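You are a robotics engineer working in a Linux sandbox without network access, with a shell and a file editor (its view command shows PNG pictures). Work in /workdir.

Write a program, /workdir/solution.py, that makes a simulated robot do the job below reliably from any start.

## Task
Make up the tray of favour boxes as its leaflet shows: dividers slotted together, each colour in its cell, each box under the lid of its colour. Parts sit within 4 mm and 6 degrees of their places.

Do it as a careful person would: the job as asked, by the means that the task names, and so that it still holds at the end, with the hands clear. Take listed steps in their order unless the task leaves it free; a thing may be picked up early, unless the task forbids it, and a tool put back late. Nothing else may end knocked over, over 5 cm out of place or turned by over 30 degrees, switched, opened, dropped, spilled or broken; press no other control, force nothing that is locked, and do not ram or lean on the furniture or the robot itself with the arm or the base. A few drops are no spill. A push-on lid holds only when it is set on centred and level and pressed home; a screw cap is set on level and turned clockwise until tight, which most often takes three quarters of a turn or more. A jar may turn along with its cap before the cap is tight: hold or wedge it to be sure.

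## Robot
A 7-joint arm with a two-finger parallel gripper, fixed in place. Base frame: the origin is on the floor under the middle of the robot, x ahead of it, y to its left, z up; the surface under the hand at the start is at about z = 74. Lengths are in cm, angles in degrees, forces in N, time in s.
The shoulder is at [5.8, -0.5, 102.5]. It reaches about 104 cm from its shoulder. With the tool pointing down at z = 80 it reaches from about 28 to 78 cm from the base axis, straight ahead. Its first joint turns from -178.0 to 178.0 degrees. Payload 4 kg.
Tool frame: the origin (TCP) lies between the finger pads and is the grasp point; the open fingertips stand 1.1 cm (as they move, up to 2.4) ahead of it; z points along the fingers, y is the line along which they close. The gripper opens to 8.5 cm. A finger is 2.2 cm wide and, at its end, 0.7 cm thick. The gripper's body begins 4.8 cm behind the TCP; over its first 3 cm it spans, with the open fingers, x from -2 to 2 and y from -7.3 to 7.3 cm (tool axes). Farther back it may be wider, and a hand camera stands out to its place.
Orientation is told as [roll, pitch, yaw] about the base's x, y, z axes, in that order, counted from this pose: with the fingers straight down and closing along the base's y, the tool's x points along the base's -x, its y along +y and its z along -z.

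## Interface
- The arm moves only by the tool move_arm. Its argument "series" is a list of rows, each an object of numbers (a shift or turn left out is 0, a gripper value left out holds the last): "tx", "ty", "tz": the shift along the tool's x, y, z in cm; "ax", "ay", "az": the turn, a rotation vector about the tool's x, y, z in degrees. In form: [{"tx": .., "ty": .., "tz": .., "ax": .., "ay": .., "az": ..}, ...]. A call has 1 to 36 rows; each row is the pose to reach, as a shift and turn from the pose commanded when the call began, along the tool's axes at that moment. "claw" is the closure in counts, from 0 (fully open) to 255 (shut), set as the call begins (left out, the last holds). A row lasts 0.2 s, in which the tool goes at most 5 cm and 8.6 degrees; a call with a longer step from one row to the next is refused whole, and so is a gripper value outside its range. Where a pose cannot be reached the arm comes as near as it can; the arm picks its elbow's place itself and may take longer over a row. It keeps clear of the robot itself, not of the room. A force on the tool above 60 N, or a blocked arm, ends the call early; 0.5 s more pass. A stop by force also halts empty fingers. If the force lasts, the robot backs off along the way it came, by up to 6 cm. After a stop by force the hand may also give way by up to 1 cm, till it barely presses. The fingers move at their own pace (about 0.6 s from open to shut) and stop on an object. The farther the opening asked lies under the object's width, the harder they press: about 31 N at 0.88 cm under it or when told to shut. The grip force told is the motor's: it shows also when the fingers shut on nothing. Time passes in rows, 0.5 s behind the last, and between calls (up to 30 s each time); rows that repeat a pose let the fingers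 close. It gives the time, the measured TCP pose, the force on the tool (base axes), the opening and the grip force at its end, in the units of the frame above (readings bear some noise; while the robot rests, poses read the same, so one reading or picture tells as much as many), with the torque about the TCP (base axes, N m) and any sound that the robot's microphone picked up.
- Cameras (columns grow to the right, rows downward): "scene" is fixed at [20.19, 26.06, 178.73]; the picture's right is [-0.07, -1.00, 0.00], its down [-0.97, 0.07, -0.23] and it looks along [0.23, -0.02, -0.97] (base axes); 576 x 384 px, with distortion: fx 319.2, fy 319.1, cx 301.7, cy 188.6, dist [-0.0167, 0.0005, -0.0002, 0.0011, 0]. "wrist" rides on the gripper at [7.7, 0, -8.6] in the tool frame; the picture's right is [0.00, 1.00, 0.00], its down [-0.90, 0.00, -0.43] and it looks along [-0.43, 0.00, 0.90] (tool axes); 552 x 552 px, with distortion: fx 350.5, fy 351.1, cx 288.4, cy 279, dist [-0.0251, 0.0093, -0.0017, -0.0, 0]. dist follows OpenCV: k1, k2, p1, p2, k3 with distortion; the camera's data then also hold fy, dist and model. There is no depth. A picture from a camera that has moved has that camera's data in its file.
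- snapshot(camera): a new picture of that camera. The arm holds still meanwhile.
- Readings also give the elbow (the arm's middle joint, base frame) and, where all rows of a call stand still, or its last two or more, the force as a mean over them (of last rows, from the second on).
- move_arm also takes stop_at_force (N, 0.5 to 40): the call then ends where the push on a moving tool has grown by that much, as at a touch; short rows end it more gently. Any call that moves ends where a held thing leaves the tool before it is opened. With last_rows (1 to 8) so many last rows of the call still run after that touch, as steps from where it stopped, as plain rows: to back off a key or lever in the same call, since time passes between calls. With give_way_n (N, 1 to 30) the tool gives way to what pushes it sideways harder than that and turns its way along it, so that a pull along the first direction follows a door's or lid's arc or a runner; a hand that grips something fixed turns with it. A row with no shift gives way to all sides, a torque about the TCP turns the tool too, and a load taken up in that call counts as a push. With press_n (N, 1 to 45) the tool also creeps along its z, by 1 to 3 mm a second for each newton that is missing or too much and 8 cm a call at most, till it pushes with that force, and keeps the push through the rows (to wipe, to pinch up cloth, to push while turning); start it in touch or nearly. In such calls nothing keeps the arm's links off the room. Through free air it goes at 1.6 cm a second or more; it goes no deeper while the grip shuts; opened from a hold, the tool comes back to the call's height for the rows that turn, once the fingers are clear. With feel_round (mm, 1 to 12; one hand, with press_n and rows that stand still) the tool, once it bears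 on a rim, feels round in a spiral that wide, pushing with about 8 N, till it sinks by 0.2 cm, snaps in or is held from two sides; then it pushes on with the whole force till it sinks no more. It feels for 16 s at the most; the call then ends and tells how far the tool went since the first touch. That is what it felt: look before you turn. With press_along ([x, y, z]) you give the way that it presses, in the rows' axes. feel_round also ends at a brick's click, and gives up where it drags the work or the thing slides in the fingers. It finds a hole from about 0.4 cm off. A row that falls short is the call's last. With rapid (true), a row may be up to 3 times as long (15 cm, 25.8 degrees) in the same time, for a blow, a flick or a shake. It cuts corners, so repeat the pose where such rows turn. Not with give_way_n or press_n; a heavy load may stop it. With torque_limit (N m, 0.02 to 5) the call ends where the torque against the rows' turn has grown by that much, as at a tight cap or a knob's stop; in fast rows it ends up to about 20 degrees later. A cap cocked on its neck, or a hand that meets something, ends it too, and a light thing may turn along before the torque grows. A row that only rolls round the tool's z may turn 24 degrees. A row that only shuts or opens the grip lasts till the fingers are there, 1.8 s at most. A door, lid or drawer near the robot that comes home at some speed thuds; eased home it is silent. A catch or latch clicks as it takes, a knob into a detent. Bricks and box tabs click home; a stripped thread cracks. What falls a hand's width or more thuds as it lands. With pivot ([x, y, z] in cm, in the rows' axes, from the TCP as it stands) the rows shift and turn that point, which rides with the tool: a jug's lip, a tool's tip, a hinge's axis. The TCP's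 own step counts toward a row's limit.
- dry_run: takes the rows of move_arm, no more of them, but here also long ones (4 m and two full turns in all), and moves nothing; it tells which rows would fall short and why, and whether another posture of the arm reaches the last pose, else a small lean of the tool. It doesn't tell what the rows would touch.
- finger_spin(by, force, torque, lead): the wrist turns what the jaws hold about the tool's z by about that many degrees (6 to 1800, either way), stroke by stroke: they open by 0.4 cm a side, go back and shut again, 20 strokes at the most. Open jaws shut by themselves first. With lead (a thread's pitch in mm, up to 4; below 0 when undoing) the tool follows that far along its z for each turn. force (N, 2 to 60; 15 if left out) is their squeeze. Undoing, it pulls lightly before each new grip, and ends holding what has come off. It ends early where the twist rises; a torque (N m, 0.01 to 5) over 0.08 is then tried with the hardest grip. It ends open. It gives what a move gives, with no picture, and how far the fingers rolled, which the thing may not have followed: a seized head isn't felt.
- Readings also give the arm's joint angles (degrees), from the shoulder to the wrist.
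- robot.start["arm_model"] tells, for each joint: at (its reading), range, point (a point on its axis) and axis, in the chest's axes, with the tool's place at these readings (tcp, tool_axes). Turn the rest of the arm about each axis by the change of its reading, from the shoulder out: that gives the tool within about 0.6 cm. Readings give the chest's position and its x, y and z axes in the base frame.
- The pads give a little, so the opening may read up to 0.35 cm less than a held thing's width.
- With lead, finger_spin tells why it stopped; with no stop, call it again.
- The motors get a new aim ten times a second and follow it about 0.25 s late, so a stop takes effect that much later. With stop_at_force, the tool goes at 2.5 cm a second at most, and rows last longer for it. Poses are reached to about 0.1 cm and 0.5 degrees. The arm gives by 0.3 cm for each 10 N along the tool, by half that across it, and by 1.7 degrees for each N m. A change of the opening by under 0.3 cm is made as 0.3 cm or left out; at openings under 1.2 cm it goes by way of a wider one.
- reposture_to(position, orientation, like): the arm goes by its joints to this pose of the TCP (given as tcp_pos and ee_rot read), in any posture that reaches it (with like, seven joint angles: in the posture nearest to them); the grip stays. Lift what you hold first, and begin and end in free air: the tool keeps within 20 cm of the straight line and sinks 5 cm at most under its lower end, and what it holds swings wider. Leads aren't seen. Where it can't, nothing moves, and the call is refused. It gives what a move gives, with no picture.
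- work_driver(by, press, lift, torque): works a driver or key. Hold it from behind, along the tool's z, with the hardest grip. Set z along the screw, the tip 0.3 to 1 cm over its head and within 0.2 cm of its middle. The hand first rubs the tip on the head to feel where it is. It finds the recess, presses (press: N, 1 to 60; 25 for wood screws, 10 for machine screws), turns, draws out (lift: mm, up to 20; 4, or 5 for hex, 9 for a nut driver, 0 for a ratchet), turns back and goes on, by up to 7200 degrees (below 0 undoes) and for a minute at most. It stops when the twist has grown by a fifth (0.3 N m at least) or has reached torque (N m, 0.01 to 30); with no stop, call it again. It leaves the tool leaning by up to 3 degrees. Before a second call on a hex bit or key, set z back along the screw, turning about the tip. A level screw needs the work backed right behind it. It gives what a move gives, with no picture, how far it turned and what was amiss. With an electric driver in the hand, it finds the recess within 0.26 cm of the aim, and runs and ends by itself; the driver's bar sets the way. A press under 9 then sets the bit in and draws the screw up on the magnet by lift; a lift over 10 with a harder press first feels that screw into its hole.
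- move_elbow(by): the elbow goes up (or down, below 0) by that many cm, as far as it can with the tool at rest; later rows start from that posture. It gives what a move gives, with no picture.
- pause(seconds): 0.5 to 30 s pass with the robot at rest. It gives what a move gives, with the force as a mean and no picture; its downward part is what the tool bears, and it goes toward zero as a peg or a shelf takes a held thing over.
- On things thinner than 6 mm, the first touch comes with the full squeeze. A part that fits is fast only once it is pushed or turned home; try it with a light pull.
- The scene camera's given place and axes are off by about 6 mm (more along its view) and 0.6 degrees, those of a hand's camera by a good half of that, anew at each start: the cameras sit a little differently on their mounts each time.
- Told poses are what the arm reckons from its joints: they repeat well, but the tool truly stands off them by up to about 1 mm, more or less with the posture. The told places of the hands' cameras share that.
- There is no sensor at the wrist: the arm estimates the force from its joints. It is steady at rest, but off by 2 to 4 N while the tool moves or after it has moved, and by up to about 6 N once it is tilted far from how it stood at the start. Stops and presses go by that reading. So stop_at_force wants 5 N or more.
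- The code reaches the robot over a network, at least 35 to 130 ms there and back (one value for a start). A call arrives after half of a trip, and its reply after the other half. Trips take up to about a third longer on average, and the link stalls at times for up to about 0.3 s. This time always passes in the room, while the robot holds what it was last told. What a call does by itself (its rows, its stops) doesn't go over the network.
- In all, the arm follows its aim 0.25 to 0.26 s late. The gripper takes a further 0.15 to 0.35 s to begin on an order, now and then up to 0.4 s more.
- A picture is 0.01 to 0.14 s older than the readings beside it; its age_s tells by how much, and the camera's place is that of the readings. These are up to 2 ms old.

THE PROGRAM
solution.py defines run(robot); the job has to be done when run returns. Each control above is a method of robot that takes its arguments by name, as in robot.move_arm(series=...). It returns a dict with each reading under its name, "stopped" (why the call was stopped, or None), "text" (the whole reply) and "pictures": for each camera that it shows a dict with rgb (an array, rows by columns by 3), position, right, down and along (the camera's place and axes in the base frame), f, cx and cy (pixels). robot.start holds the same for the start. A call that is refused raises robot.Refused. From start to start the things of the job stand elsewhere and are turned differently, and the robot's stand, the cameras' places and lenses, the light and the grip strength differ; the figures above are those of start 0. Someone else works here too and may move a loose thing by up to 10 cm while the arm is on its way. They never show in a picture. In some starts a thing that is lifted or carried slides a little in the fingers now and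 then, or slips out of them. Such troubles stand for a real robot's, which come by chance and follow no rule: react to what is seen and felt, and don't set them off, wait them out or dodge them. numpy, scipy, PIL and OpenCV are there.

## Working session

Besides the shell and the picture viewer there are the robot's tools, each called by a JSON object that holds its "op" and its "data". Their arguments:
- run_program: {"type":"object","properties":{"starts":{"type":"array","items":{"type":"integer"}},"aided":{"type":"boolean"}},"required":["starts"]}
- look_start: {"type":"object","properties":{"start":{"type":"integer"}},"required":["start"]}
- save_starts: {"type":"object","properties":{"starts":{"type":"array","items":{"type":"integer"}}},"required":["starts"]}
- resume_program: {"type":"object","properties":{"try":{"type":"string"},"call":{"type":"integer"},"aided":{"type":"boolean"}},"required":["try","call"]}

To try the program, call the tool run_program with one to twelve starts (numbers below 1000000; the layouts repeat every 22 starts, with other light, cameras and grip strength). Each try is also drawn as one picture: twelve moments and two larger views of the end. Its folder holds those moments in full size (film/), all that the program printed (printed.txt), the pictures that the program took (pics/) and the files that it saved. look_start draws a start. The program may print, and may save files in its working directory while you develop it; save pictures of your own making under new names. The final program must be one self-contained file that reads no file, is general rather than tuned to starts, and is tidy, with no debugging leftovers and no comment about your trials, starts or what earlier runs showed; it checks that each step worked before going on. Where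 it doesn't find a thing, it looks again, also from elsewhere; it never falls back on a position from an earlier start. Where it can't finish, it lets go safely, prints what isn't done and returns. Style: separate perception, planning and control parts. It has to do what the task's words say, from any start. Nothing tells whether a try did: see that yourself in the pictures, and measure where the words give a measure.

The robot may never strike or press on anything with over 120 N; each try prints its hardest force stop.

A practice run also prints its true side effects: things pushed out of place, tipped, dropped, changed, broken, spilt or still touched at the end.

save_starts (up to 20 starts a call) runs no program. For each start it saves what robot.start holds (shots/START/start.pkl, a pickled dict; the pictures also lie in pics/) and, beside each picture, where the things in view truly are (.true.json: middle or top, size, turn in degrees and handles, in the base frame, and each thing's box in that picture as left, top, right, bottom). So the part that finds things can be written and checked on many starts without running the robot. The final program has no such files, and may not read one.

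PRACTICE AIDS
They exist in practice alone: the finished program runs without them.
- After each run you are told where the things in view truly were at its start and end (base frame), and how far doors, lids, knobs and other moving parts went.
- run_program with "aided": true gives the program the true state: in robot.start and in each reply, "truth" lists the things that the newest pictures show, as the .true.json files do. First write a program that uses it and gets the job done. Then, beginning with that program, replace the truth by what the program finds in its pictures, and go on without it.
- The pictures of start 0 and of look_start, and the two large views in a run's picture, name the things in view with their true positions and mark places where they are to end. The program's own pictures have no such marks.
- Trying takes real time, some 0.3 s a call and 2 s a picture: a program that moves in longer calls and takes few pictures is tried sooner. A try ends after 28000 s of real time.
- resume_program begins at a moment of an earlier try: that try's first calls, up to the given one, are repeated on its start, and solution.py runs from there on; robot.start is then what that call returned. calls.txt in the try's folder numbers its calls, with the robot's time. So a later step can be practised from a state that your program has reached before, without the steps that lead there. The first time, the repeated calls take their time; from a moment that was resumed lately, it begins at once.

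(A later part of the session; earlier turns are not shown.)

```bash
cd /workdir && cat src/a_model.py src/d_world.py
```

```text
"""Makes up a tray of favour boxes: dividers, six boxes and their lids, as the leaflet shows.

The parts of the program, in order: the kit's and the hand's geometry, perception, planning,
control, and the job itself. Lengths are in cm, angles in degrees, all in the base frame.
"""
import collections
import contextlib
import copy
import functools
import itertools

import cv2
import numpy as np
from scipy.optimize import linear_sum_assignment
from scipy.spatial import cKDTree
from scipy.spatial.transform import Rotation

# ======================================================================================
# Geometry
# ======================================================================================

TABLE_Z = 74.0
SHOULDER = np.array([6.0, 0.0, 102.5])
UP = np.array([0.0, 0.0, 1.0])
TOOL_DOWN = np.diag([-1.0, 1.0, -1.0])
FULL_OPENING = 8.5
CAMERA_IN_TOOL = np.array([7.7, 0.0, -8.6])    # roughly; good enough to aim it
SIGHT_LINE = np.array([-0.18, 0.0, 0.98])    # through the middle of what the hand leaves free
COLOURS = ("red", "yellow", "green", "pink", "blue", "white")
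DIVIDERS = ("long divider", "first short divider", "second short divider")
BOXES, LIDS = (tuple(f"{colour} {kind}" for colour in COLOURS) for kind in ("box", "lid"))

TRAY_LENGTH, TRAY_WIDTH, TRAY_HEIGHT, TRAY_WALL = 16.5, 11.05, 2.5, 0.25
BOX_SIDE, BOX_HEIGHT, CARD = 4.8, 4.0, 0.15
LID_SIDE, LID_HEIGHT = 5.2, 1.6
LID_SEAT = 2.65    # of a lid's lower edge, over its box's foot
LONG_LENGTH, SHORT_LENGTH, DIVIDER_HEIGHT, DIVIDER_THICKNESS = 15.8, 10.37, 2.2, 0.4
CELL_PITCH, SLOT_WIDTH, SLOT_MOUTH = 5.46, 0.5, 0.9
RACK_PITCH, RACK_FLOOR, RACK_TOP = 3.8, 1.0, 1.5
LEAFLET_WIDTH, LEAFLET_HEIGHT, LEAFLET_SLOPE, LEAFLET_FOOT = 41.3, 29.5, 60.0, 1.2


def turn(axis, degrees):
    return Rotation.from_euler(axis, degrees, degrees=True).as_matrix()


def wrap(angle, period=360.0):
    return (angle + period / 2) % period - period / 2


def unit(vector):
    return vector / np.maximum(np.linalg.norm(vector, axis=-1, keepdims=True), 1e-9)


def bearing(vector):
    return float(np.degrees(np.arctan2(vector[1], vector[0])))


def angle_between(a, b):
    return float(np.degrees(np.arccos(np.clip(unit(a) @ unit(b), -1, 1))))


class Pose:
    """A rigid transform: axes R (as columns) and origin t."""

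    def __init__(self, t=(0, 0, 0), R=np.eye(3)):
        self.t, self.R = np.array(t, float), np.array(R, float)

    @staticmethod
    def flat(x, y, z, yaw=0.0):
        return Pose((x, y, z), turn("z", yaw))

    def __matmul__(self, other):
        return Pose(self.R @ other.t + self.t, self.R @ other.R)

    def inverse(self):
        return Pose(-self.R.T @ self.t, self.R.T)

    def apply(self, points):
        return np.asarray(points, float) @ self.R.T + self.t

    def local(self, points):
        return (np.asarray(points, float) - self.t) @ self.R

    def shifted(self, shift):
        return Pose(self.t + shift, self.R)

    def raised(self, height):
        return self.shifted(height * UP)

    def backed(self, distance):
        """Drawn back along its own z."""
        return self.shifted(-distance * self.R[:, 2])

    def turned(self, axis, degrees):
        return Pose(self.t, self.R @ turn(axis, degrees))

    def angle_to(self, other):
        return float(np.degrees(Rotation.from_matrix(self.R.T @ other.R).magnitude()))

    @property
    def yaw(self):
        return bearing(self.R[:, 0])

    @property
    def tilt(self):
        return angle_between(self.R[:, 2], UP)


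def block(x0, x1, y0, y1, z0, z1):
    return [[min(x0, x1), min(y0, y1), min(z0, z1)], [max(x0, x1), max(y0, y1), max(z0, z1)]]


def outline(length, width, z, inset=0.0):
    """The four sides of a level rectangle, each stopping `inset` short of the corners."""
    x, y = length / 2, width / 2
    return ([((inset - x, s * y, z), (x - inset, s * y, z)) for s in (-1, 1)]
            + [((s * x, inset - y, z), (s * x, y - inset, z)) for s in (-1, 1)])


def uprights(length, width, z0, z1):
    return [((i * length / 2, j * width / 2, z0), (i * length / 2, j * width / 2, z1))
            for i in (-1, 1) for j in (-1, 1)]


def walls(length, width, z0, z1, thickness):
    x, y = length / 2, width / 2
    return ([block(-x, x, s * y, s * (y - thickness), z0, z1) for s in (-1, 1)]
            + [block(s * x, s * (x - thickness), -y, y, z0, z1) for s in (-1, 1)])


def wall_points(length, width, heights):
    return [np.add(a, np.subtract(b, a) * k) for z in heights
            for a, b in outline(length, width, z) for k in (0.15, 0.32, 0.5, 0.68, 0.85)]


def face_points(length, width, z, count=4):
    return [(x, y, z) for x in np.linspace(-length / 2, length / 2, count)
            for y in np.linspace(-width / 2, width / 2, count)]


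SIDE_EDGE = 0.4    # the weight of edges that show well only on a part that has fallen over


class Shape:
    """A part, with its origin under its middle: solid blocks, sampled edges and colour probes.

    `edges` holds (segments, weight) pairs; edges of weight 1 show best while the part stands upright.
    """

    def __init__(self, size, blocks, edges=(), probes=None, spacing=0.3):
        self.size = np.array(size, float)
        self.blocks = np.array(blocks, float)
        self.probes = {name: np.array(points, float) for name, points in (probes or {}).items()}
        self.edges = [(segment, weight) for group, weight in edges for segment in group]
        samples = []
        for segment, weight in self.edges:
            a, b = np.array(segment, float)
            length = np.linalg.norm(b - a)
            count = max(3, int(min(length / spacing, 24)))
            margin = min(0.2 / length, 0.35)
            samples += [np.r_[a + (b - a) * k, (b - a) / length, weight]
                        for k in np.linspace(margin, 1 - margin, count)]
        samples = np.array(samples).reshape(-1, 7)
        self.points, self.tangents = samples[:, :3], samples[:, 3:6]
        self.weights = samples[:, 6]
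        self.corners = np.array([corner for low, high in self.blocks for corner in itertools.product(*zip(low, high))])

    def cloud(self):
        """Points all through the blocks, too close together for a finger to pass between them."""
        spacing = max(0.4, self.size[0] / 35)
        return np.array([point for low, high in self.blocks for point in itertools.product(
            *(np.linspace(a, b, int(np.ceil((b - a) / spacing)) + 1) for a, b in zip(low, high)))])

    def wire(self):
        """Points close together on every edge of the part itself, those of the blocks included."""
        lines = [(a, b) for (a, b), _ in self.edges if a[2] <= self.corners[:, 2].max()]
        for low, high in self.blocks:
            corners = np.array(list(itertools.product(*zip(low, high))))
            lines += [(a, b) for a, b in itertools.combinations(corners, 2) if np.count_nonzero(a - b) == 1]
        return np.vstack([np.linspace(a, b, int(np.linalg.norm(np.subtract(b, a)) / 0.12) + 2) for a, b in lines])


def open_box_shape(length, width, height, wall, probes):
    inner = (length - 2 * wall, width - 2 * wall)
    blocks = walls(length, width, 0, height, wall)
    blocks.append(block(-length / 2, length / 2, -width / 2, width / 2, 0, wall))
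    edges = [(outline(length, width, height) + outline(*inner, height), 1.0),
             (outline(length, width, 0) + uprights(length, width, 0, height), SIDE_EDGE),
             (outline(*inner, wall), 0.15)]
    return Shape((length, width, height), blocks, edges, probes)


def lid_shape():
    side, top, inner = LID_SIDE, LID_HEIGHT, LID_SIDE - 2 * CARD
    blocks = walls(side, side, 0, top, CARD)
    blocks.append(block(-side / 2, side / 2, -side / 2, side / 2, top - CARD, top))
    edges = [(outline(side, side, top), 1.0),
             (outline(3.93, 3.93, top, 0.3) + outline(3.67, 3.67, top, 0.2), 0.7),
             (outline(side, side, 0) + outline(inner, inner, 0) + uprights(side, side, 0, top), SIDE_EDGE),
             (outline(inner, inner, top - CARD), 0.15)]
    ring = [(0.33 * np.cos(a), 0.33 * np.sin(a), top) for a in np.arange(8) * np.pi / 4]
    paint = wall_points(2.5, 2.5, [top, top - CARD]) + wall_points(side, side, [top / 2])
    return Shape((side, side, top), blocks, edges, {"paint": paint, "emblem": ring})


def divider_shape(length, slots, slots_up):
    half, y, top = length / 2, DIVIDER_THICKNESS / 2, DIVIDER_HEIGHT
    mouth, back = (top, 0.0) if slots_up else (0.0, top)
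    cuts = [-half] + [x + s * SLOT_WIDTH / 2 for x in slots for s in (-1, 1)] + [half]
    blocks = [block(-half, half, -y, y, back, top / 2)]
    blocks += [block(a, b, -y, y, top / 2, mouth) for a, b in zip(cuts[::2], cuts[1::2])]
    lips = [-half] + [x + s * SLOT_MOUTH / 2 for x in slots for s in (-1, 1)] + [half]
    along = {back: [((-half, s * y, back), (half, s * y, back)) for s in (-1, 1)],
             mouth: [((a, s * y, mouth), (b, s * y, mouth))
                     for a, b in zip(lips[::2], lips[1::2]) for s in (-1, 1)]}
    ends = {z: [((x, -y, z), (x, y, z)) for x in (-half, half)] for z in (0.0, top)}
    slot_lips = [((x, -y, mouth), (x, y, mouth)) for x in lips[1:-1]]
    slot_sides = [((x, s * y, top / 2), (x, s * y, 0.8 * mouth + 0.1 * top)) for x in cuts[1:-1] for s in (-1, 1)]
    slot_ends = [((a, s * y, top / 2), (b, s * y, top / 2)) for a, b in zip(cuts[1::2], cuts[2::2]) for s in (-1, 1)]
    edges = [(along[top] + ends[top], 1.0),
             (along[0.0] + ends[0.0] + slot_lips + slot_sides + slot_ends + uprights(length, 2 * y, 0, top), SIDE_EDGE)]
    spots = [x for x in np.linspace(0.6 - half, half - 0.6, 14) if min(abs(x - np.array(slots))) > 0.6]
    probes = {"paint": [(x, 0, top) for x in spots] + [(x, s * y, 1.5) for x in spots for s in (-1, 1)]}
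    return Shape((length, 2 * y, top), blocks, edges, probes)


def rack_shape():
    rails = [(k * RACK_PITCH + s * 0.25, k * RACK_PITCH + s) for k in (-1, 0, 1) for s in (-1, 1)]
    tops = [k * RACK_PITCH + s * DIVIDER_THICKNESS / 2 for k in (-1, 0, 1) for s in (-1, 1)]
    blocks = [block(-4.5, 4.5, -5.35, 5.35, 0, RACK_FLOOR)]
    blocks += [block(-4.5, 4.5, a, b, RACK_FLOOR, RACK_TOP) for a, b in rails]
    edges = [(outline(9, 10.7, RACK_FLOOR), 1.0), (outline(9, 10.7, 0), 0.4),
             ([((-4.5, b, RACK_TOP), (4.5, b, RACK_TOP)) for _, b in rails], 0.4),
             ([((x, a, RACK_TOP), (x, b, RACK_TOP)) for a, b in rails for x in (-4.5, 4.5)], 0.4),
             ([((-5, y, RACK_FLOOR + DIVIDER_HEIGHT), (5, y, RACK_FLOOR + DIVIDER_HEIGHT)) for y in tops], 0.7)]
    paint = [(x, y, RACK_FLOOR) for x in np.linspace(-4, 4, 7) for y in (-5.05, -1.9, 1.9, 5.05)]
    return Shape((9, 10.7, RACK_FLOOR), blocks, edges, {"paint": paint})


def leaflet_shape():
    """The board, with its origin in the middle of its lower edge and y running up its slope."""
    x, low = LEAFLET_WIDTH / 2, -LEAFLET_FOOT
    lines = [((-x, y, 0), (x, y, 0)) for y in np.linspace(low, LEAFLET_HEIGHT, 20)]
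    return Shape((LEAFLET_WIDTH, LEAFLET_HEIGHT, 0), [block(-x, x, low, LEAFLET_HEIGHT, -0.5, 0)], [(lines, 1.0)])


BOX = open_box_shape(BOX_SIDE, BOX_SIDE, BOX_HEIGHT, CARD, {
    "paint": wall_points(BOX_SIDE, BOX_SIDE, (1.2, 2.2, 3.2)) + face_points(3.4, 3.4, 0),
    "rim": wall_points(BOX_SIDE - CARD, BOX_SIDE - CARD, [BOX_HEIGHT]),
    "lining": wall_points(BOX_SIDE - 2 * CARD, BOX_SIDE - 2 * CARD, (1.2, 2.6)) + face_points(3, 3, CARD)})
TRAY = open_box_shape(TRAY_LENGTH, TRAY_WIDTH, TRAY_HEIGHT, TRAY_WALL, {
    "paint": face_points(14, 9, TRAY_WALL, 6) + wall_points(TRAY_LENGTH, TRAY_WIDTH, [1.4])})
LID = lid_shape()
LONG = divider_shape(LONG_LENGTH, (-CELL_PITCH / 2, CELL_PITCH / 2), slots_up=True)
SHORT = divider_shape(SHORT_LENGTH, (0.0,), slots_up=False)
RACK = rack_shape()
LEAFLET = leaflet_shape()


class Body:
    """A shape at a pose."""

    def __init__(self, shape, pose):
        self.shape, self.pose = shape, pose

    @property
    def middle(self):
        return self.pose.apply([0, 0, self.shape.size[2] / 2])

    def points(self):
        return self.pose.apply(self.shape.points)

    def weights(self):
        weights = self.shape.weights
        return weights if self.pose.tilt < 10 else np.where(weights == SIDE_EDGE, 1.0, weights)

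    def corners(self):
        return self.pose.apply(self.shape.corners)

    def cloud(self):
        return self.pose.apply(self.shape.cloud)

    def carried(self, motion):
        return Body(self.shape, motion @ self.pose)

    def hides(self, points, eye, margin):
        """Which points lie behind this body (grown by the margin), as seen from the eye."""
        start = self.pose.local(points)[:, None]
        ray = self.pose.local(eye) - start
        ray[np.abs(ray) < 1e-9] = 1e-9
        a = (self.shape.blocks[:, 0] - margin - start) / ray
        b = (self.shape.blocks[:, 1] + margin - start) / ray
        enter, leave = np.minimum(a, b).max(2), np.maximum(a, b).min(2)
        return ((enter < leave) & (leave > 0) & (enter < 1)).any(1)

    def distance(self, points):
        """The least distance from this body to any of the points (below 0 if one is inside)."""
        local = self.pose.local(points)[:, None]
        outside = np.maximum(self.shape.blocks[:, 0] - local, local - self.shape.blocks[:, 1])
        depth = np.minimum(outside.max(2), 0)
        return float((np.linalg.norm(np.maximum(outside, 0), axis=2) + depth).min(initial=np.inf))


def joined(bodies):
    """One shape, of the first body's size, for bodies that stand upright and about square to the axes."""
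    blocks, edges = [], []
    for body in bodies:
        pose = Pose.flat(*body.pose.t, 90 * round(body.pose.yaw / 90))
        blocks += [np.sort(pose.apply(corners), 0) for corners in body.shape.blocks]
        edges += [([pose.apply(segment)], weight) for segment, weight in body.shape.edges if weight >= SIDE_EDGE]
    return Shape(bodies[0].shape.size, blocks, edges, spacing=0.5)


def shape_of(name):
    kinds = {"tray": TRAY, "rack": RACK, "box": BOX, "lid": LID, "divider": LONG if "long" in name else SHORT}
    return kinds[name.split()[-1]]


def paint_of(name):
    return name.split()[0] if shape_of(name) in (BOX, LID) else "brown"


def symmetry(shape):
    return 90 if shape in (BOX, LID) else 180


def lying(shape, R):
    """The shape's pose when it is turned by R and touches the plane z = 0, with its middle over the origin."""
    middle = R @ (0, 0, shape.size[2] / 2)
    return Pose((-middle[0], -middle[1], -(shape.corners @ R[2]).min()), R)


def fingertip_reach(opening):
    """How far the fingertips stand ahead of the TCP: the fingers swing on parallel links."""
    return 1.05 + 0.955 * (np.sqrt(5.715 ** 2 - (opening / 2 - 0.49) ** 2) - 4.304)


def finger_blocks(opening):
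    tip, y = fingertip_reach(opening), opening / 2
    blocks = []
    for s in (-1, 1):
        blocks += [block(-1.1, 1.1, s * y, s * (y + 0.75), tip - 3.9, tip),
< truncated lines 346-347 >
...ck(-1.95, 1.95, s * (y - 0.1), s * (y + 3.2), tip - 6.5, tip - 3.5)]
    return blocks


@functools.lru_cache(maxsize=256)
def hand_shape(opening, whole=False):
    blocks = finger_blocks(opening) + [block(-2, 2, -7.3, 7.3, -9, -4.4)]
    if whole:
        blocks += [block(-5, 11, -5.5, 5.5, -17, -6.5), block(-5.5, 5.5, -5.5, 5.5, -36, -8)]
    return Shape((0, 0, 0), blocks)


# ======================================================================================
# Perception: calibrating the hand's camera, and the map of the table
# ======================================================================================

UNCALIBRATED = (3.0, 3.0, 1.0, 1.0, 1.0, 20.0)
UNSETTLED = (1.0, 1.0, 0.5, 3.0, 3.0, 5.0)    # how free the pose of a part is that has just been let go


def footprint(view):
    """Where the middle of the picture falls on the table."""
    ray = view.camera.R[:, 2]
    return view.camera.t + ray * (TABLE_Z - view.camera.t[2]) / ray[2]


def sweep(view, shapes, freedom=RESTING):
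    """Sightings of the given shapes anywhere on the table in this picture."""
    return find_standing(view, shapes, footprint(view), 0.85 * (view.camera.t[2] - TABLE_Z), freedom)


def adjust(tracks, mount):
    """The mount error that makes all pictures agree on where the bodies stand.

    `tracks` lists, for each body, its sightings. Returns the mount, the bodies and the scatter (px).
    """
    firsts = [sightings[0].body for sightings in tracks]
    marks = []
    for number, sightings in enumerate(tracks):
        for sighting in sightings:
            view, body, period = sighting.view, sighting.body, symmetry(sighting.body.shape)
            trace = Trace(view, body, (), 3)
            offset, found = trace.nearest_edges(1.0)
            twist = Pose(R=turn("z", period * round((body.pose.yaw - firsts[number].pose.yaw) / period)))
            marks.append((number, view, twist.apply(body.shape.points[trace.index]), trace.normals,
                          trace.pixels + offset[:, None] * trace.normals, trace.weights * found))
    weight = np.concatenate([mark[5] for mark in marks])

    def poses(x):
        return [Pose.flat(a, b, TABLE_Z, yaw) for a, b, yaw in x[6:].reshape(-1, 3)]

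    def residuals(x):
        for view in {mark[1] for mark in marks}:
            view.set_mount(x[:6])
        placed = poses(x)
        return np.concatenate([((view.project(placed[number].apply(points)) - pixels) * normals).sum(1)
                               for number, view, points, normals, pixels, _ in marks])

    x = np.r_[mount, np.ravel([(*body.pose.t[:2], body.pose.yaw) for body in firsts])]
    base = residuals(x)
    jacobian = np.array([(residuals(x + 1e-3 * axis) - base) * 1e3 for axis in np.eye(len(x))]).T
    for scale in (30, 10, 4, 2, 1, 0.6, 0.4, 0.4):
        error = residuals(x)
        robust = weight / (1 + (error / scale) ** 2)
        x = x - np.linalg.solve(jacobian.T @ (jacobian * robust[:, None]) + 0.1 * np.eye(len(x)),
                                jacobian.T @ (robust * error))
    scatter = float(np.median(np.abs(residuals(x)[weight > 0.5])))
    return x[:6], [Body(body.shape, pose) for body, pose in zip(firsts, poses(x))], scatter


def calibrate(views, sightings):
    """(mount, scatter) from rough sightings of the same things in pictures taken from several sides."""
    tracks = []
    for sighting in sorted(sightings, key=lambda s: -s.merit):
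        same = [t for t in tracks if (t[0].body.shape, t[0].colour) == (sighting.body.shape, sighting.colour)]
        if not same:
            tracks.append([sighting])
        elif np.linalg.norm(same[0][0].body.middle - sighting.body.middle) < 2.5:
            same[0].append(sighting)
    mount, scatter = np.zeros(6), np.inf
    for reach in (0.4, 0.15, 0.1, None):
        tracks = [t for t in tracks if len(t) > 1]
        if len(tracks) < 3:
            return mount, np.inf
        mount, bodies, scatter = adjust(tracks, mount)
        for view in views:
            view.set_mount(mount)
        if reach:
            tracks = [follow_through(views, body, reach, [b for b in bodies if b is not body]) for body in bodies]
    return mount, scatter


def follow_through(views, body, reach, others):
    """The good sightings of a body in those pictures that show it."""
    others = neighbours(body, others)
    sightings = [Sighting(view, track(view, body, reach, others, (1, 1, 0.05, 0.1, 0.1, 3), 1.5), others)
                 for view in views if view.shows(body.points()[::5]).mean() > 0.6]
    return [sighting for sighting in sightings if sighting.support > 0.6 and sighting.in_view > 0.5]


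def neighbours(body, bodies, distance=8.0):
    """Those of the bodies that stand near enough to hide a part of this one."""
    return [other for other in bodies if other is not body
            and np.linalg.norm(other.middle - body.middle) < distance + (other.shape.size[0] + body.shape.size[0]) / 2]


def part_name(sighting):
    shape = sighting.body.shape
    if shape in (BOX, LID):
        return f"{sighting.colour} {'box' if shape is BOX else 'lid'}"
    return "tray" if shape is TRAY else "rack"


def confirm(sighting, views, others):
    """How well all the pictures that show this place bear a sighting out."""
    merits = []
    for view in views:
        if view is sighting.view:
            merits.append(sighting.merit)
        elif view.shows(sighting.body.points()[::5], None, others).mean() > 0.8:
            again = Sighting(view, track(view, sighting.body, 0.25, others, turn_reach=2), others)
            merits.append(max(again.merit, 0) if again.colour == sighting.colour else 0.3 * again.support)
    return (sum(merits) + 0.2) / (len(merits) + 0.5)


def levelled(body, height):
    """The body as it truly lies if it is about level on a surface of that height; otherwise unchanged."""
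    axis = np.abs(body.pose.R[2]).argmax()
    upward = body.pose.R[:, axis] * np.sign(body.pose.R[2, axis])
    R = Rotation.from_rotvec(np.cross(upward, UP)).as_matrix() @ body.pose.R
    level = Body(body.shape, lying(body.shape, R).shifted(np.r_[body.middle[:2], height]))
    close = angle_between(upward, UP) < 6 and abs(level.middle[2] - body.middle[2]) < 0.31
    return level if close else body


class Table:
    """What is known of the things on the table, kept up to date from pictures.

    `parts` holds each thing as it was last seen; `lost` tells where to look for those in doubt.
    """

    def __init__(self):
        self.mount = np.zeros(6)
        self.parts = {}
        self.lost = {}
        self.false_alarms = collections.Counter()
        self.leaflet = None
        self.ground = []

    def bodies(self, *but):
        return [body for name, body in self.parts.items() if name not in but]

    def in_tray(self):
        """The names of the tray and of all that lies in it or on it."""
        tray = self.parts["tray"]
        return [name for name, body in self.parts.items()
                if (np.abs(tray.pose.local(body.middle)[:2]) < TRAY.size[:2] / 2).all()]

    def enter(self, name, body):
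        """Records where a thing is; what stands in the tray goes along with it."""
        old = self.parts.get(name)
        if name == "tray":
            back = old.pose.R[:, 1] if old else body.middle - SHOULDER
            yaw = body.pose.yaw + 180 * (body.pose.R[:2, 1] @ back[:2] < 0)
            body = Body(TRAY, Pose.flat(*body.pose.t[:2], TABLE_Z, yaw))
            for other in self.in_tray() if old else ():
                self.parts[other] = self.parts[other].carried(body.pose @ old.pose.inverse())
        self.parts[name] = body
        self.lost.pop(name, None)

    def doubt(self, name):
        self.lost[name] = self.parts[name].middle

    def take_in(self, views, wanted):
        """Enters the wanted things that the pictures show standing on the table; returns their names."""
        screens = [self.leaflet] if self.leaflet else []
        shapes = [shape for shape in (TRAY, RACK, BOX, LID) if shape in map(shape_of, wanted)]
        sightings = []
        for sighting in sorted((s for view in views for s in sweep(view, shapes)), key=lambda s: -s.merit):
            name = part_name(sighting)
            repeated = any(name == part_name(s) and np.linalg.norm(s.body.middle - sighting.body.middle) < 0.5
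                           for s in sightings)
            if not repeated and sighting.view.shows(sighting.body.middle[None], None, screens)[0]:
                sightings.append(sighting)
        rated = sorted(((confirm(s, views, screens), s) for s in sightings), key=lambda pair: -pair[0])
        found = {}
        for credit, sighting in rated:
            name = part_name(sighting)
            if name not in found and credit > 0.42 and not any(overlap(sighting.body, b) for b in found.values()):
                found[name] = sighting.body
        names = [name for name in found if name in wanted]
        for name in names:
            self.enter(name, found[name])
        return names

    def take_in_dividers(self, views):
        """Enters the dividers, if one of the pictures shows all three standing in the rack."""
        rack = self.parts["rack"]
        for view in sorted(views, key=lambda v: -unit(rack.middle - v.camera.t) @ v.camera.R[:, 2]):
            if view.shows(rack.points()).mean() > 0.7:
                bodies = sorted((sighting.body for sighting in find_racked(view, rack)),
                                key=lambda body: (body.shape is SHORT, np.linalg.norm(body.middle - SHOULDER)))
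                if [body.shape for body in bodies] == [LONG, SHORT, SHORT]:
                    self.parts.update(zip(DIVIDERS, bodies))
                    return

    def see(self, views, name, reach, held=(), freedom=RESTING):
        """Looks for a thing near its known place and updates that; tells whether it was seen."""
        body = self.parts[name]
        others = neighbours(body, self.bodies(name)) + list(held)
        sightings = [Sighting(view, track(view, body, reach, others, freedom), others) for view in views]
        for sighting in sightings: note(name, sighting, body)
        well_lit = body.pose.tilt < 1 and (body.shape is LID or body.pose.t[2] < TABLE_Z + 0.1)
        lenience = min(self.false_alarms[name], 3)
        good = [s for s in sightings if s.support > 0.7 - 0.07 * lenience
                and s.in_view > (0.1 if name == "tray" else 0.25 - 0.05 * lenience)
                and (s.colour in (None, paint_of(name)) or lenience or not well_lit)]
        if good:
            body = max(good, key=lambda s: s.support + 0.3 * s.in_view).body
            self.enter(name, refine([s.view for s in good], body, freedom, others) if len(good) > 1 else body)
        return bool(good)

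    def see_loaded_tray(self, views, held=(), radius=0.0):
        """Looks for the tray together with what stands in it: near its known place, or within the radius."""
        tray, names = self.parts["tray"], self.in_tray()
        load = [self.parts[name].carried(tray.pose.inverse()) for name in names if name != "tray"]
        shape = joined([Body(TRAY, Pose())] + [b for b in load if max(b.pose.tilt, abs(wrap(b.pose.yaw, 90))) < 6])
        others = neighbours(tray, self.bodies(*names)) + list(held)
        guesses = [(view, tray.pose) for view in views]
        for view, height in itertools.product(views, (TRAY_HEIGHT, TRAY_WALL + BOX_HEIGHT) if radius else ()):
            guesses += [(view, Pose.flat(x, y, TABLE_Z, tray.pose.yaw + wrap(yaw - tray.pose.yaw, 180))) for x, y, yaw
                        in rectangles(view, TRAY_LENGTH, TRAY_WIDTH, TABLE_Z + height, tray.middle, radius, 2)]
        rated = []
        for view, pose in guesses:
            body = refine(views, search(view, Body(shape, pose), {0: 0.8, 1: 0.8, 5: 3}, others), RESTING, others)
            found, in_view = np.array([support(each, body, others) for each in views]).T
            rated.append((found @ in_view / (in_view.sum() + 0.05) + 0.05 * (pose is tray.pose), body.pose))
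        credit, pose = max(rated, key=lambda pair: pair[0], default=(0.0, None))
        note('loaded tray', credit, pose.t - tray.pose.t, pose.yaw - tray.pose.yaw, len(names), sorted(round(float(c), 2) for c, _ in rated) if radius else '')
        if credit > 0.5:
            self.enter("tray", Body(TRAY, pose))
        return credit > 0.5

    def in_sight(self, views, name):
        """Whether at least two of the pictures should show most of a thing."""
        body = self.parts[name]
        others = neighbours(body, self.bodies(name)) if name != "tray" else ()
        return sum(support(view, body, others)[1] > 0.7 for view in views) >= 2

    def review(self, views, names):
        """Brings those of the things up to date that the pictures should show."""
        names = [name for name in names if name in self.parts and self.in_sight(views, name)]
        if "tray" in names:
            self.see_loaded_tray(views, radius=20)
        moved = [name for name in names if name != "tray" and not self.see(views, name, 0.8)]
        if moved:
            self.take_in(views, moved)

    def rediscover(self, views, name, middle, reach, enough):
        """Searches the pictures for a lost thing; returns how sure the best guess is, and its place."""
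        before = self.parts.get(name)
        if name in ("tray", "rack"):
            if not (name == "tray" and before and self.see_loaded_tray(views, radius=20)):
                self.take_in(views, [name])
            credit, body = float(name not in self.lost), self.parts.get(name)
        else:
            credit, body = find_fallen(views, shape_of(name), paint_of(name), middle, reach, self.bodies(name))
            note('fallen', name, credit, body.middle, body.pose.tilt)
        unmoved = (before and np.linalg.norm(body.middle - before.middle) < 0.3
                   and abs(body.pose.tilt - before.pose.tilt) < 6)
        if credit > enough - 0.25 * bool(unmoved):
            self.false_alarms[name] = self.false_alarms[name] + 1 if unmoved else 0
            self.enter(name, levelled(body, TABLE_Z))
        return credit, body.middle if body else middle


def see_in_hand(view, body):
    """A sighting of a held body: it may have slid along the pads, or turned between them."""
    frame = Pose(view.hand.pose.apply([0, 0, 1.7]), view.hand.pose.R)
    thin = body.shape in (LONG, SHORT)
    freedom = (0.04, 0.1, 0.02, 0.1, 0.2, 0.4) if thin else (0.5, 0.1, 0.5, 0.4, 5.0, 0.4)
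    ranges = {1: 0.15} if thin else {0: 0.25, 1: 0.15}
    sighting = Sighting(view, refine([view], search(view, body, ranges, (), frame), freedom, (), frame))
    if sighting.support < 0.8 and not thin:
        slid = search(view, body, {0: 1.2, 2: 0.9, 4: 14}, (), frame)
        slid = search(view, slid, {0: 0.1, 1: 0.15, 2: 0.1}, (), frame)
        sighting = max(sighting, Sighting(view, refine([view], slid, freedom, (), frame)), key=lambda s: s.support)
    return sighting
```

```bash
cd /workdir && cat src/e_plan.py
```

```text
# ======================================================================================
# Planning: tool poses, reach and clearance
# ======================================================================================

UPPER_ARM, FOREARM, WRIST_LENGTH = 42.08, 31.43, 30.94    # the last: from the wrist's bend to the TCP
REACH = (26.0, 72.3)    # of the wrist's bend, from the shoulder
PACE = 4.0    # cm a row
HOVER, READY = 4.5, 2.2    # how far before a grip the hand stops to look, and starts to feel its way


def tool_pose(position, heading, pitch=0.0, roll=0.0):
    """Fingers down, the camera looking toward `heading`; pitch swings the tips that way too."""
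    return Pose(position, turn("z", heading) @ turn("y", -pitch) @ turn("x", roll) @ TOOL_DOWN)


def tool_angles(pose):
    heading, pitch, roll = Rotation.from_matrix(pose.R @ TOOL_DOWN).as_euler("ZYX", degrees=True)
    return np.array([heading, -pitch, roll])


def lean(pose):
    return 180 - pose.tilt


def azimuth(point):
    return bearing(point - SHOULDER)


def radius(point):
    return float(np.linalg.norm((point - SHOULDER)[:2]))


def around(azimuth_, radius_, z):
    return np.r_[SHOULDER[:2] + radius_ * turn("z", azimuth_)[:2, 0], z]


def wrist_turn(pose):
    """Roughly the last joint's angle at this pose: 0 with the camera on the side away from the robot."""
    return wrap(tool_angles(pose)[0] - azimuth(pose.t) + 180)


def reachable(pose, allowance=0.0):
    return REACH[0] < np.linalg.norm(pose.backed(WRIST_LENGTH).t - SHOULDER) < REACH[1] + allowance


def comfortable(pose, slack=0.0):
    """Whether the arm reaches the pose with its elbow up and the wrist neither straight nor at a stop."""
    if not reachable(pose, slack / 10):
        return False
    wrist = pose.backed(WRIST_LENGTH).t - SHOULDER
    span = np.linalg.norm(wrist)
    dip = np.arccos(min((FOREARM ** 2 + span ** 2 - UPPER_ARM ** 2) / (2 * FOREARM * span), 1))
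    across = unit(np.cross(UP, wrist))
    forearm = Rotation.from_rotvec(dip * across).apply(wrist)
    hinge = np.cross(forearm, pose.R[:, 2])
    rough = wrist_turn(pose)
    last_joint = rough + wrap(bearing(hinge @ pose.R[:, [1, 0]] * [-1, 1]) - rough)
    return (12 - slack < angle_between(forearm, pose.R[:, 2]) < 108 + slack
            and angle_between(hinge, across) < 80 + slack and max(abs(rough), abs(last_joint)) < 160 + slack)


def path_between(start, goal, start_turn, pace):
    """Poses along a straight line, turning the way round that keeps the last joint off its stop."""
    a, b = tool_angles(start), tool_angles(goal)
    a[0] = azimuth(start.t) + start_turn - 180
    b[0] = azimuth(goal.t) + wrist_turn(goal) - 180
    if abs(wrap(b[0] - a[0])) < 25:
        b[0] = a[0] + wrap(b[0] - a[0])
    turning = np.hypot(abs(b[0] - a[0]) + abs(b[2] - a[2]), b[1] - a[1])
    count = int(np.ceil(1.3 * max(np.linalg.norm(goal.t - start.t) / pace, turning / 7.5, 0.1)))
    share = np.arange(1, count + 1) / count
    share -= 0.3 * np.sin(2 * np.pi * share) / (2 * np.pi)
    return [tool_pose(start.t + k * (goal.t - start.t), *(a + k * (b - a))) for k in share]


def lowest_point(pose, opening, held=None):
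    corners = hand_shape(opening, whole=True).corners
    if held:
        corners = np.vstack([corners, held.corners()])
    return pose.apply(corners)[:, 2].min()


def gap_to(pose, opening, points, enough):
    """The least distance between the hand at this pose and the points, or `enough` if it is more."""
    hand = hand_shape(opening, whole=True)
    local = pose.local(points)
    near = np.abs(local[:, 1]) < 7.5 + enough
    local = local[near & (local[:, 2] < 2.5 + enough) & (np.abs(local[:, 0] - 3) < 8.5 + enough)]
    return min(Body(hand, Pose()).distance(local), enough)


class Room:
    """The space over the table: the things in it, and the level at which the hand passes over them."""

    def __init__(self, bodies, leaflet, uncertain=False):
        self.bodies = bodies
        self.leaflet = leaflet.cloud() if leaflet else np.zeros((0, 3))
        self.cloud = np.vstack([self.leaflet] + [body.cloud() for body in bodies])
        tops = [body.corners()[:, 2].max() for body in bodies]
        self.level = max(tops + [TABLE_Z + (9.0 if uncertain else 4.5)]) + 1.5

    def about(self, point, reach):
        """The same room, with only what lies within reach of a point."""
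        part = copy.copy(self)
        part.cloud = self.cloud[np.linalg.norm((self.cloud - point)[:, :2], axis=1) < reach]
        return part

    def clearance(self, pose, opening, enough=0.8):
        """The hand's room at this pose; the table's height is well known, so less will do there."""
        return min(gap_to(pose, opening, self.cloud, enough), 2 * (lowest_point(pose, opening) - TABLE_Z) - 0.15)

    def aloft(self, pose, opening, held=None):
        """The pose, raised if need be till the hand and its load pass over all the parts."""
        return pose.raised(max(self.level - lowest_point(pose, opening, held), 0))

    def leeway(self, pose, opening, held):
        """The least clearance at a pose where a part is taken or left, and on the ways there and back."""
        closed = held.width
        stops = [(pose, opening), (pose, closed), (pose.backed(READY), opening), (pose.backed(HOVER), opening),
                 (self.aloft(pose.backed(HOVER), opening), opening), (self.aloft(pose, closed, held), closed)]
        least = np.inf
        for stop, width in stops:
            least = min(least, self.clearance(stop, width)) if least > 0 else least
        return least if least < 0 or all(comfortable(stop) for stop, _ in stops) else -1.0

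    def route(self, start, goal, start_turn, opening, held):
        """A path between two poses that are aloft: within reach, and clear of the leaflet."""
        wanted = min(gap_to(pose, opening, self.leaflet, 2.7) for pose in (start, goal)) - 0.2
        rated = []
        for limit in (None, 68, 60, 52, 44):
            stations = [self.aloft(drawn_in(pose, limit), opening, held) for pose in (start, goal)] if limit else []
            path, turn_ = [start], start_turn
            for station in stations + [goal]:
                path += path_between(path[-1], station, turn_, PACE)
                turn_ = wrist_turn(station)
            rise = max(self.level - 0.3 - lowest_point(pose, opening, held) for pose in path)
            if rise > 0:
                path = [start] + [pose.raised(rise) for pose in path] + path_between(goal.raised(rise), goal, turn_, PACE)
            merit = min(gap_to(pose, opening, self.leaflet, wanted) for pose in path)
            merit -= 10 * (not all(reachable(pose, 0.8) for pose in path[1:]))
            merit -= 0.1 * (not all(comfortable(pose, 10) for pose in path[1:] if lean(pose) > 20))
            rated.append((merit, path[1:]))
            if merit >= wanted:
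                break
        return max(rated, key=lambda pair: pair[0])[1]


def drawn_in(pose, limit):
    """The pose with an upright tool, no farther out than the limit."""
    return tool_pose(around(azimuth(pose.t), min(radius(pose.t), limit), pose.t[2]), tool_angles(pose)[0])


# ======================================================================================
# Planning: where to look from
# ======================================================================================


def survey_poses():
    """Poses high over the table, from which the hand's camera covers all that the arm can reach."""
    inner = [tool_pose(around(a, 50, TABLE_Z + 34), a - 180) for a in (70, 35, 0)]
    outer = [tool_pose(around(a, 66, TABLE_Z + 34), a - 180, -14) for a in (-20, 7, 34, 61)]
    return inner + outer


def leaflet_poses(tray):
    """Poses from which the camera faces the leaflet, which stands beyond the tray."""
    turns = [azimuth(tray.middle) + extra for extra in (-8, -28, 12, 32, 2, -18, 22, -45)]
    return [tool_pose(around(a, 66, TABLE_Z + 34), a - 180, -35) for a in turns]


def calibration_poses(tray, height):
    """Poses round the tray: turning the camera about the tool shows how it truly sits."""
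    return [tool_pose(np.r_[tray.middle[:2], TABLE_Z + height + more], azimuth(tray.middle) + extra)
            for extra, more in ((-315, 7), (-225, 0), (-135, 7), (-45, 0))]


def inspection_poses(point, distance, room):
    """Poses from which the camera sees a place from four sides, leaning out where the arm is too short."""
    point = np.r_[point[:2], TABLE_Z + 1]
    poses = []
    for extra in (-315, -225, -135, -45):
        for outward in (0, -8, 8, 16, 24, 32, 40, 48):
            R = turn("z", azimuth(point)) @ turn("y", -outward) @ turn("z", extra) @ turn("y", -10) @ TOOL_DOWN
            pose = room.aloft(Pose(point - R @ (CAMERA_IN_TOOL + distance * SIGHT_LINE), R), FULL_OPENING)
            if reachable(pose) and gap_to(pose, FULL_OPENING, room.leaflet, 3.0) == 3.0:
                poses.append(pose)
                break
    return poses


def search_points(first, ground):
    """Places to look at for a thing: where it should be, then all over the known part of the table."""
    hull = cv2.convexHull(np.float32(ground))
    grid = [around(a, r, TABLE_Z) for r in (38, 52, 66, 80) for a in np.arange(-60, 120, np.degrees(16 / r))]
    grid = [point for point in grid if cv2.pointPolygonTest(hull, point[:2], True) > -12]
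    return [first] + sorted(grid, key=lambda point: np.linalg.norm(point - first))


# ======================================================================================
# Planning: how to take a part, and how to put it down for a better grip
# ======================================================================================

LEAN_LIMIT = 62.0
TOP_GRIP = {BOX: 0.9, LID: 0.7, LONG: 1.3, SHORT: 1.3}    # how far the fingertips reach down a part's sides
GRIP_SPOTS = {LONG: (0.0, -4.6, 4.6, -6.6, 6.6), SHORT: (1.8, -1.8, -4.0, 4.0)}    # along a divider; the first is best
ASKEW = (*range(-14, 15, 2), -22, 22, -30, 30, -35, 35)
OVERHANG = 0.85    # of a flat divider's top edge, beyond the box that it is laid on
PAD = np.array([(x, 0, -z) for x in np.arange(-1.0, 1.1, 0.2) for z in np.arange(0.1, 3.0, 0.2)])


class Held(Body):
    """A part in the tool's frame, with its width between the jaws."""

    def __init__(self, shape, pose, width):
        super().__init__(shape, pose)
        self.width = width

    def tool_for(self, part_pose):
        return part_pose @ self.pose.inverse()


@functools.cache
def rests(shape):
    """(picks still needed, pose, base height) for each way in which a part can be put down."""
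    if shape in (BOX, LID):
        turns = [(1, np.eye(3))] + [(2, turn(axis, a)) for axis in "xy" for a in (-90, 90)] + [(3, turn("x", 180))]
        return [(picks, lying(shape, R), 0.0) for picks, R in turns]
    perch = (0, BOX_SIDE / 2 + OVERHANG - DIVIDER_HEIGHT / 2, BOX_HEIGHT)
    flat = [lying(shape, R).shifted(perch) for R in (turn("x", -90), turn("z", 180) @ turn("x", 90))]
    return ([(1, Pose(), 0.0)] + [(2, pose, BOX_HEIGHT) for pose in flat]
            + [(3, lying(shape, turn("x", a)), 0.0) for a in (-145, 145)])


def possible_rests(held, margin):
    """Those rests that a part can be brought to while it is held like this."""
    tools = [(rest, held.tool_for(rest[1])) for rest in rests(held.shape)]
    return [(*rest, lean(tool)) for rest, tool in tools
            if lean(tool) < LEAN_LIMIT - 10 * min(margin, 0) and lowest_point(tool, held.width) > margin]


class Grip:
    """A way to hold a part. `picks` counts the further picks before the part can go into the tray.

    A divider may be gripped askew: it then tips about its lower edge till it is square in the jaws.
    """

    def __init__(self, shape, tip, width, final=False, askew=0.0):
        tool = tip.backed(fingertip_reach(width))
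        self.held = Held(shape, tool.inverse(), width)
        self.on_part = Pose(R=turn("x", askew)) @ tool
        self.by_edges = width == DIVIDER_HEIGHT
        swing = 2 * DIVIDER_HEIGHT * np.sin(np.radians(abs(askew)))
        self.opening = round(width + (0.8 if self.by_edges else max(1.3, 0.6 + swing)), 2)
        offsets = np.abs(tip.apply(PAD) - (0, 0, shape.size[2] / 2))
        self.contact = 0.04 * (offsets < shape.size / 2 + 1e-6).all(1).sum()
        options = [(picks, slant) for picks, _, _, slant in possible_rests(self.held, 0.12)]
        self.picks, slant = (0, 0.0) if final else min(options, default=(None, 0.0))
        self.merit = 0.2 * min(self.contact * (7 if self.by_edges else 1), 3) - 1e-4 * slant ** 2 - 0.03 * abs(askew)


def carton_grips(shape):
    """Grips on a box or lid: across two walls at any slant, or across its height."""
    middle = (0, 0, shape.size[2] / 2)
    for side, pitch in itertools.product((0, 90, 180, 270), range(-180, 180, 5)):
        axes = tool_pose(middle, side, pitch)
        surface = (shape.size / 2 / np.maximum(np.abs(axes.R[:, 2]), 1e-6)).min()
        for offset, depth in itertools.product((0, -1.3, 1.3), (0.55, TOP_GRIP[shape], 1.25, 1.8, 2.4)):
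            final = (pitch, offset, depth) == (0, 0, TOP_GRIP[shape])
            yield Grip(shape, axes @ Pose((offset, 0, depth - surface)), shape.size[1], final)
    for side, roll, short in itertools.product(range(0, 360, 15), (-90, 90), (0.8, 1.6)):
        yield Grip(shape, tool_pose(middle, side, 0, roll).backed(short), shape.size[2])


def divider_grips(shape):
    """Grips on a divider: by its faces from above or below, or by its long edges."""
    height, best_spot, half = DIVIDER_HEIGHT, GRIP_SPOTS[shape][0], shape.size[0] / 2
    for side in (Pose(), Pose().turned("z", 180)):
        for spot in GRIP_SPOTS[shape]:
            for depth, askew in itertools.product((TOP_GRIP[shape], 1.0, 0.8), ASKEW):
                final = (spot, depth) == (best_spot, TOP_GRIP[shape]) and abs(askew) < 15
                yield Grip(shape, side @ tool_pose((spot, 0, height - depth), 0), DIVIDER_THICKNESS, final, askew)
            for pitch, roll in itertools.product((0, -15, 15, -30, 30, -45, 45), (0, 180)):
                yield Grip(shape, side @ tool_pose((spot, 0, height / 2), 0, pitch, roll), DIVIDER_THICKNESS)
        spots = GRIP_SPOTS[shape] + (-half, half, -half - 0.5, half + 0.5)
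        for spot, roll, tilt, pitch in itertools.product(spots, (-90, 90), (0, -8, 8, -16, 16), (0, -20, 20)):
            axes = side @ tool_pose((spot, 0, height / 2), 0, 0, roll + tilt).turned("y", pitch)
            reach = 0.05 + 1.1 * (np.sin(np.radians(abs(tilt))) - np.sin(np.radians(abs(pitch))))
            yield Grip(shape, axes.backed(-reach), height)


@functools.cache
def grips(shape):
    """All the ways to hold a part that lead somewhere, in the part's frame."""
    found = carton_grips(shape) if shape in (BOX, LID) else divider_grips(shape)
    return [grip for grip in found if grip.picks is not None and grip.contact > (0.1 if grip.by_edges else 1.1)]


def choose_grip(body, room, whim=lambda: 0.0, most_picks=3):
    """The grip that needs the fewest further picks, with room for the hand and little lean; or None."""
    room, own = room.about(body.middle, 40), body.cloud()
    ranked = []
    for grip in grips(body.shape):
        pose = body.pose @ grip.on_part
        if grip.picks <= most_picks and lean(pose) < LEAN_LIMIT and reachable(pose):
            prior = grip.merit - 10 * grip.picks - 1e-4 * lean(pose) ** 2 - 0.001 * abs(wrist_turn(pose))
            ranked.append((prior + whim(), grip, pose))
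    best = (-np.inf, None)
    for prior, grip, pose in sorted(ranked, key=lambda entry: -entry[0]):
        if prior + 0.8 < best[0]:
            break
        leeway = room.leeway(pose, grip.opening, grip.held)
        if leeway > 0.05 and prior + leeway > best[0] and gap_to(pose, grip.opening, own, 0.1) == 0.1:
            best = (prior + leeway, grip)
    return best[1]


def choose_drag(body, room, whim):
    """(the shut hand's pose on top of a part that cannot be gripped, the shift that frees it); or None."""
    near, cloud = room.about(body.middle, 40), body.cloud()
    central = cloud[np.linalg.norm((cloud - body.middle)[:, :2], axis=1) < 2.6]
    top = central[np.argmax(central[:, 2] - 0.1 * np.linalg.norm((central - body.middle)[:, :2], axis=1))]
    rated = []
    for heading, outward in itertools.product(range(0, 360, 30), (0, 20, 40)):
        R = turn("z", azimuth(top)) @ turn("y", -outward) @ turn("z", heading) @ TOOL_DOWN
        pose = Pose(top, R).backed(fingertip_reach(0.0))
        if comfortable(pose) and comfortable(room.aloft(pose, 0.0)):
            rated.append((near.clearance(pose.raised(0.2), 0.0) - 0.01 * outward, pose))
    if not rated:
        return None
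    pose = max(rated, key=lambda pair: pair[0])[1]
    rated = []
    for heading, length in itertools.product(range(0, 360, 45), (1.0, 2.5)):
        shift = length * turn("z", body.pose.yaw + heading)[:, 0]
        moved = Body(body.shape, body.pose.shifted(shift))
        squeeze = min(moved.distance(near.cloud), near.clearance(pose.shifted(shift).raised(0.2), 0.0), 0.3)
        rated.append((5 * squeeze + bool(choose_grip(moved, room)) + 0.1 * length + whim(), shift))
    return pose, max(rated, key=lambda pair: pair[0])[1]


def free_sites(room, ground, origin, count=8):
    """Places between the known things, within upright reach, with much room round them."""
    hull = cv2.convexHull(np.float32(ground))
    tree = cKDTree(room.cloud[:, :2])
    spots = [around(a, r, TABLE_Z) for a in np.arange(-40, 100, 2.0) for r in np.arange(40, 67, 2.0)]
    spots = [spot for spot in spots if cv2.pointPolygonTest(hull, spot[:2], False) > 0]
    spots.sort(key=lambda spot: 0.03 * np.linalg.norm(spot - origin) - min(tree.query(spot[:2])[0], 8.0))
    chosen = []
    for spot in spots:
        if len(chosen) < count and all(np.linalg.norm(spot - other) > 3.5 for other in chosen):
            chosen.append(spot)
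    return [Pose.flat(*spot, yaw) for spot in chosen for yaw in range(0, 360, 15)]


def choose_rest(held, room, ground, origin, whim=lambda: 0.0):
    """Where and how to put the held part down so that its next grip is a better one; or None."""
    stands = [body for body in room.bodies
              if body.shape is BOX and body.pose.tilt < 1 and abs(body.pose.t[2] - TABLE_Z) < 0.1]
    perches = [stand.pose.turned("z", yaw) for stand in stands for yaw in (0, 90, 180, 270)]
    sites = free_sites(room, ground, origin)
    rated = []
    for picks, rest, base, slant in possible_rests(held, -0.3):
        for site in perches if base else sites:
            body = Body(held.shape, site @ rest)
            tool, near = held.tool_for(body.pose), room.about(site.t, 40)
            space = 3.0 if base else min(body.distance(near.about(site.t, 12).cloud), 3.0)
            if space > 0.7 and comfortable(tool):
                leeway = near.leeway(tool.raised(0.5), held.width + 1.6, held)
                if leeway > 0.2:
                    rated.append((leeway + 0.4 * space - 10 * picks - 0.01 * np.linalg.norm(site.t - origin)
                                  - 0.002 * abs(wrist_turn(tool)) + whim(), picks, body))
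    rated.sort(key=lambda entry: -entry[0])
    for _, picks, body in rated[:30]:
        if choose_grip(body, room, most_picks=picks - 1):
            return body
    return rated[0][2] if rated else None


# ======================================================================================
# Planning: the places in the tray, and the ways into them
# ======================================================================================

RIM = TRAY_HEIGHT - TRAY_WALL
# For each part: how deep it goes, how far its first corner dips, how high its middle is when that
# corner is in, and its shifts toward that corner, first to clear the wall and then to meet it.
ENTRIES = {LONG: (RIM, 0.4, -0.05, -0.25, 0.12), SHORT: (RIM, 0.4, -0.05, -0.25, 0.12),
           BOX: (RIM, 0.5, 0.12, -0.25, 0.12), LID: (BOX_HEIGHT - LID_SEAT, 0.55, 0.15, 0.17, -0.1)}


def assembly_steps(colour_plan):
    """{name: place on the tray's floor} in the leaflet's order: dividers, back row, front row, lids."""
    steps = dict(zip(DIVIDERS, [Pose()] + [Pose.flat(s * CELL_PITCH / 2, 0, 0, 90) for s in (-1, 1)]))
    cells = [Pose(((k % 3 - 1) * CELL_PITCH, (0.5 - k // 3) * CELL_PITCH, 0)) for k in range(6)]
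    steps.update({f"{colour_plan[k]} box": cells[k] for k in (0, 1, 2, 3, 5, 4)})
    steps.update({f"{colour_plan[k]} lid": cells[k].raised(LID_SEAT) for k in range(6)})
    return steps


def references(name):
    """The things that a part's place is measured from."""
    return {LID: [name.replace("lid", "box")], SHORT: ["tray", "long divider"]}.get(shape_of(name), ["tray"])


def place_of(name, steps, parts):
    """A part's place, as the things that it fits onto truly stand."""
    place = parts["tray"].pose.raised(TRAY_WALL) @ steps[name]
    base = parts.get(references(name)[-1])
    if base and base.shape is BOX:
        return base.pose.raised(LID_SEAT)
    if base and base.shape is LONG:
        slots = place.local(base.pose.apply([(s * CELL_PITCH / 2, 0, 0) for s in (-1, 1)]))
        return place @ Pose(np.clip(min(slots, key=np.linalg.norm), (-0.06, -0.12, 0), (0.06, 0.12, 0)))
    return place


def sits_at(body, place, confined):
    """Whether a part is at its place; one that other parts confine can be nowhere else once it is down."""
    offset = place.local(body.pose.t)
    twist = abs(wrap(body.pose.yaw - place.yaw, symmetry(body.shape)))
    most_offset, most_twist = (1.2, 10.0) if confined else (0.3, 2.5)
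    return (np.linalg.norm(offset[:2]) < most_offset and twist < most_twist
            and abs(offset[2]) < 0.3 and body.pose.tilt < 5.5)


class Entry:
    """A way into a place: one corner dips in and meets the wall, then the part comes level and goes down."""

    def __init__(self, held, spin, corner, fall):
        self.spin, self.corner, self.fall = spin, np.array([*corner, 0.0]), fall
        self.depth, dip, lift, clear, meet = ENTRIES[held.shape]
        lever = self.corner * held.shape.size / 2
        dipped = Rotation.from_rotvec(np.cross(UP, lever) * dip / (lever @ lever)).as_matrix()
        level = max(-0.5, fall - self.depth)
        stations = [(clear, dip + 0.35, dipped), (clear, lift, dipped), (meet, lift, dipped),
                    (meet, level, np.eye(3)), (0, max(level - 0.1, fall - self.depth), np.eye(3))]
        self.stations = [Pose(shift * self.corner + (self.depth + z) * UP, R).turned("z", spin)
                         for shift, z, R in stations]

    def tool_path(self, held, place):
        return [held.tool_for(place @ station) for station in self.stations]

    def seated(self, place):
        return place.turned("z", self.spin)


def choose_entry(held, place, room, whim=lambda: 0.0):
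    """The way in on which the fingers get lowest and the part keeps farthest from its neighbours; or None."""
    shape, near = held.shape, room.about(place.t, 25)
    rivals = [body.cloud() for body in room.bodies if body.shape is shape is LID]
    rivals = np.vstack([np.zeros((0, 3))] + rivals)
    corners = itertools.product((-1, 1), (-1, 1) if shape in (BOX, LID) else (0,))
    rated = []
    for corner, spin in itertools.product(corners, range(0, 360, symmetry(shape))):
        tool = held.tool_for(place.turned("z", spin))
        fall = next((h for h in np.arange(0, 1.5, 0.05)
                     if min(near.clearance(tool.raised(h), held.width + more) for more in (0, 0.6)) > 0.12), 1.5)
        entry = Entry(held, spin, corner, fall)
        path = entry.tool_path(held, place)
        if all(comfortable(pose, 4) for pose in path + [room.aloft(tool, held.width, held)]):
            fingers = min(near.clearance(pose, held.width, 0.3) for pose in path[:3])
            gap = min(Body(shape, place @ entry.stations[1]).distance(rivals), 0.4)
            rated.append((2 * fingers + 2 * gap - fall - 0.001 * abs(wrist_turn(tool)) + 0.3 * whim(), entry))
    return max(rated, key=lambda pair: pair[0])[1] if rated else None
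```

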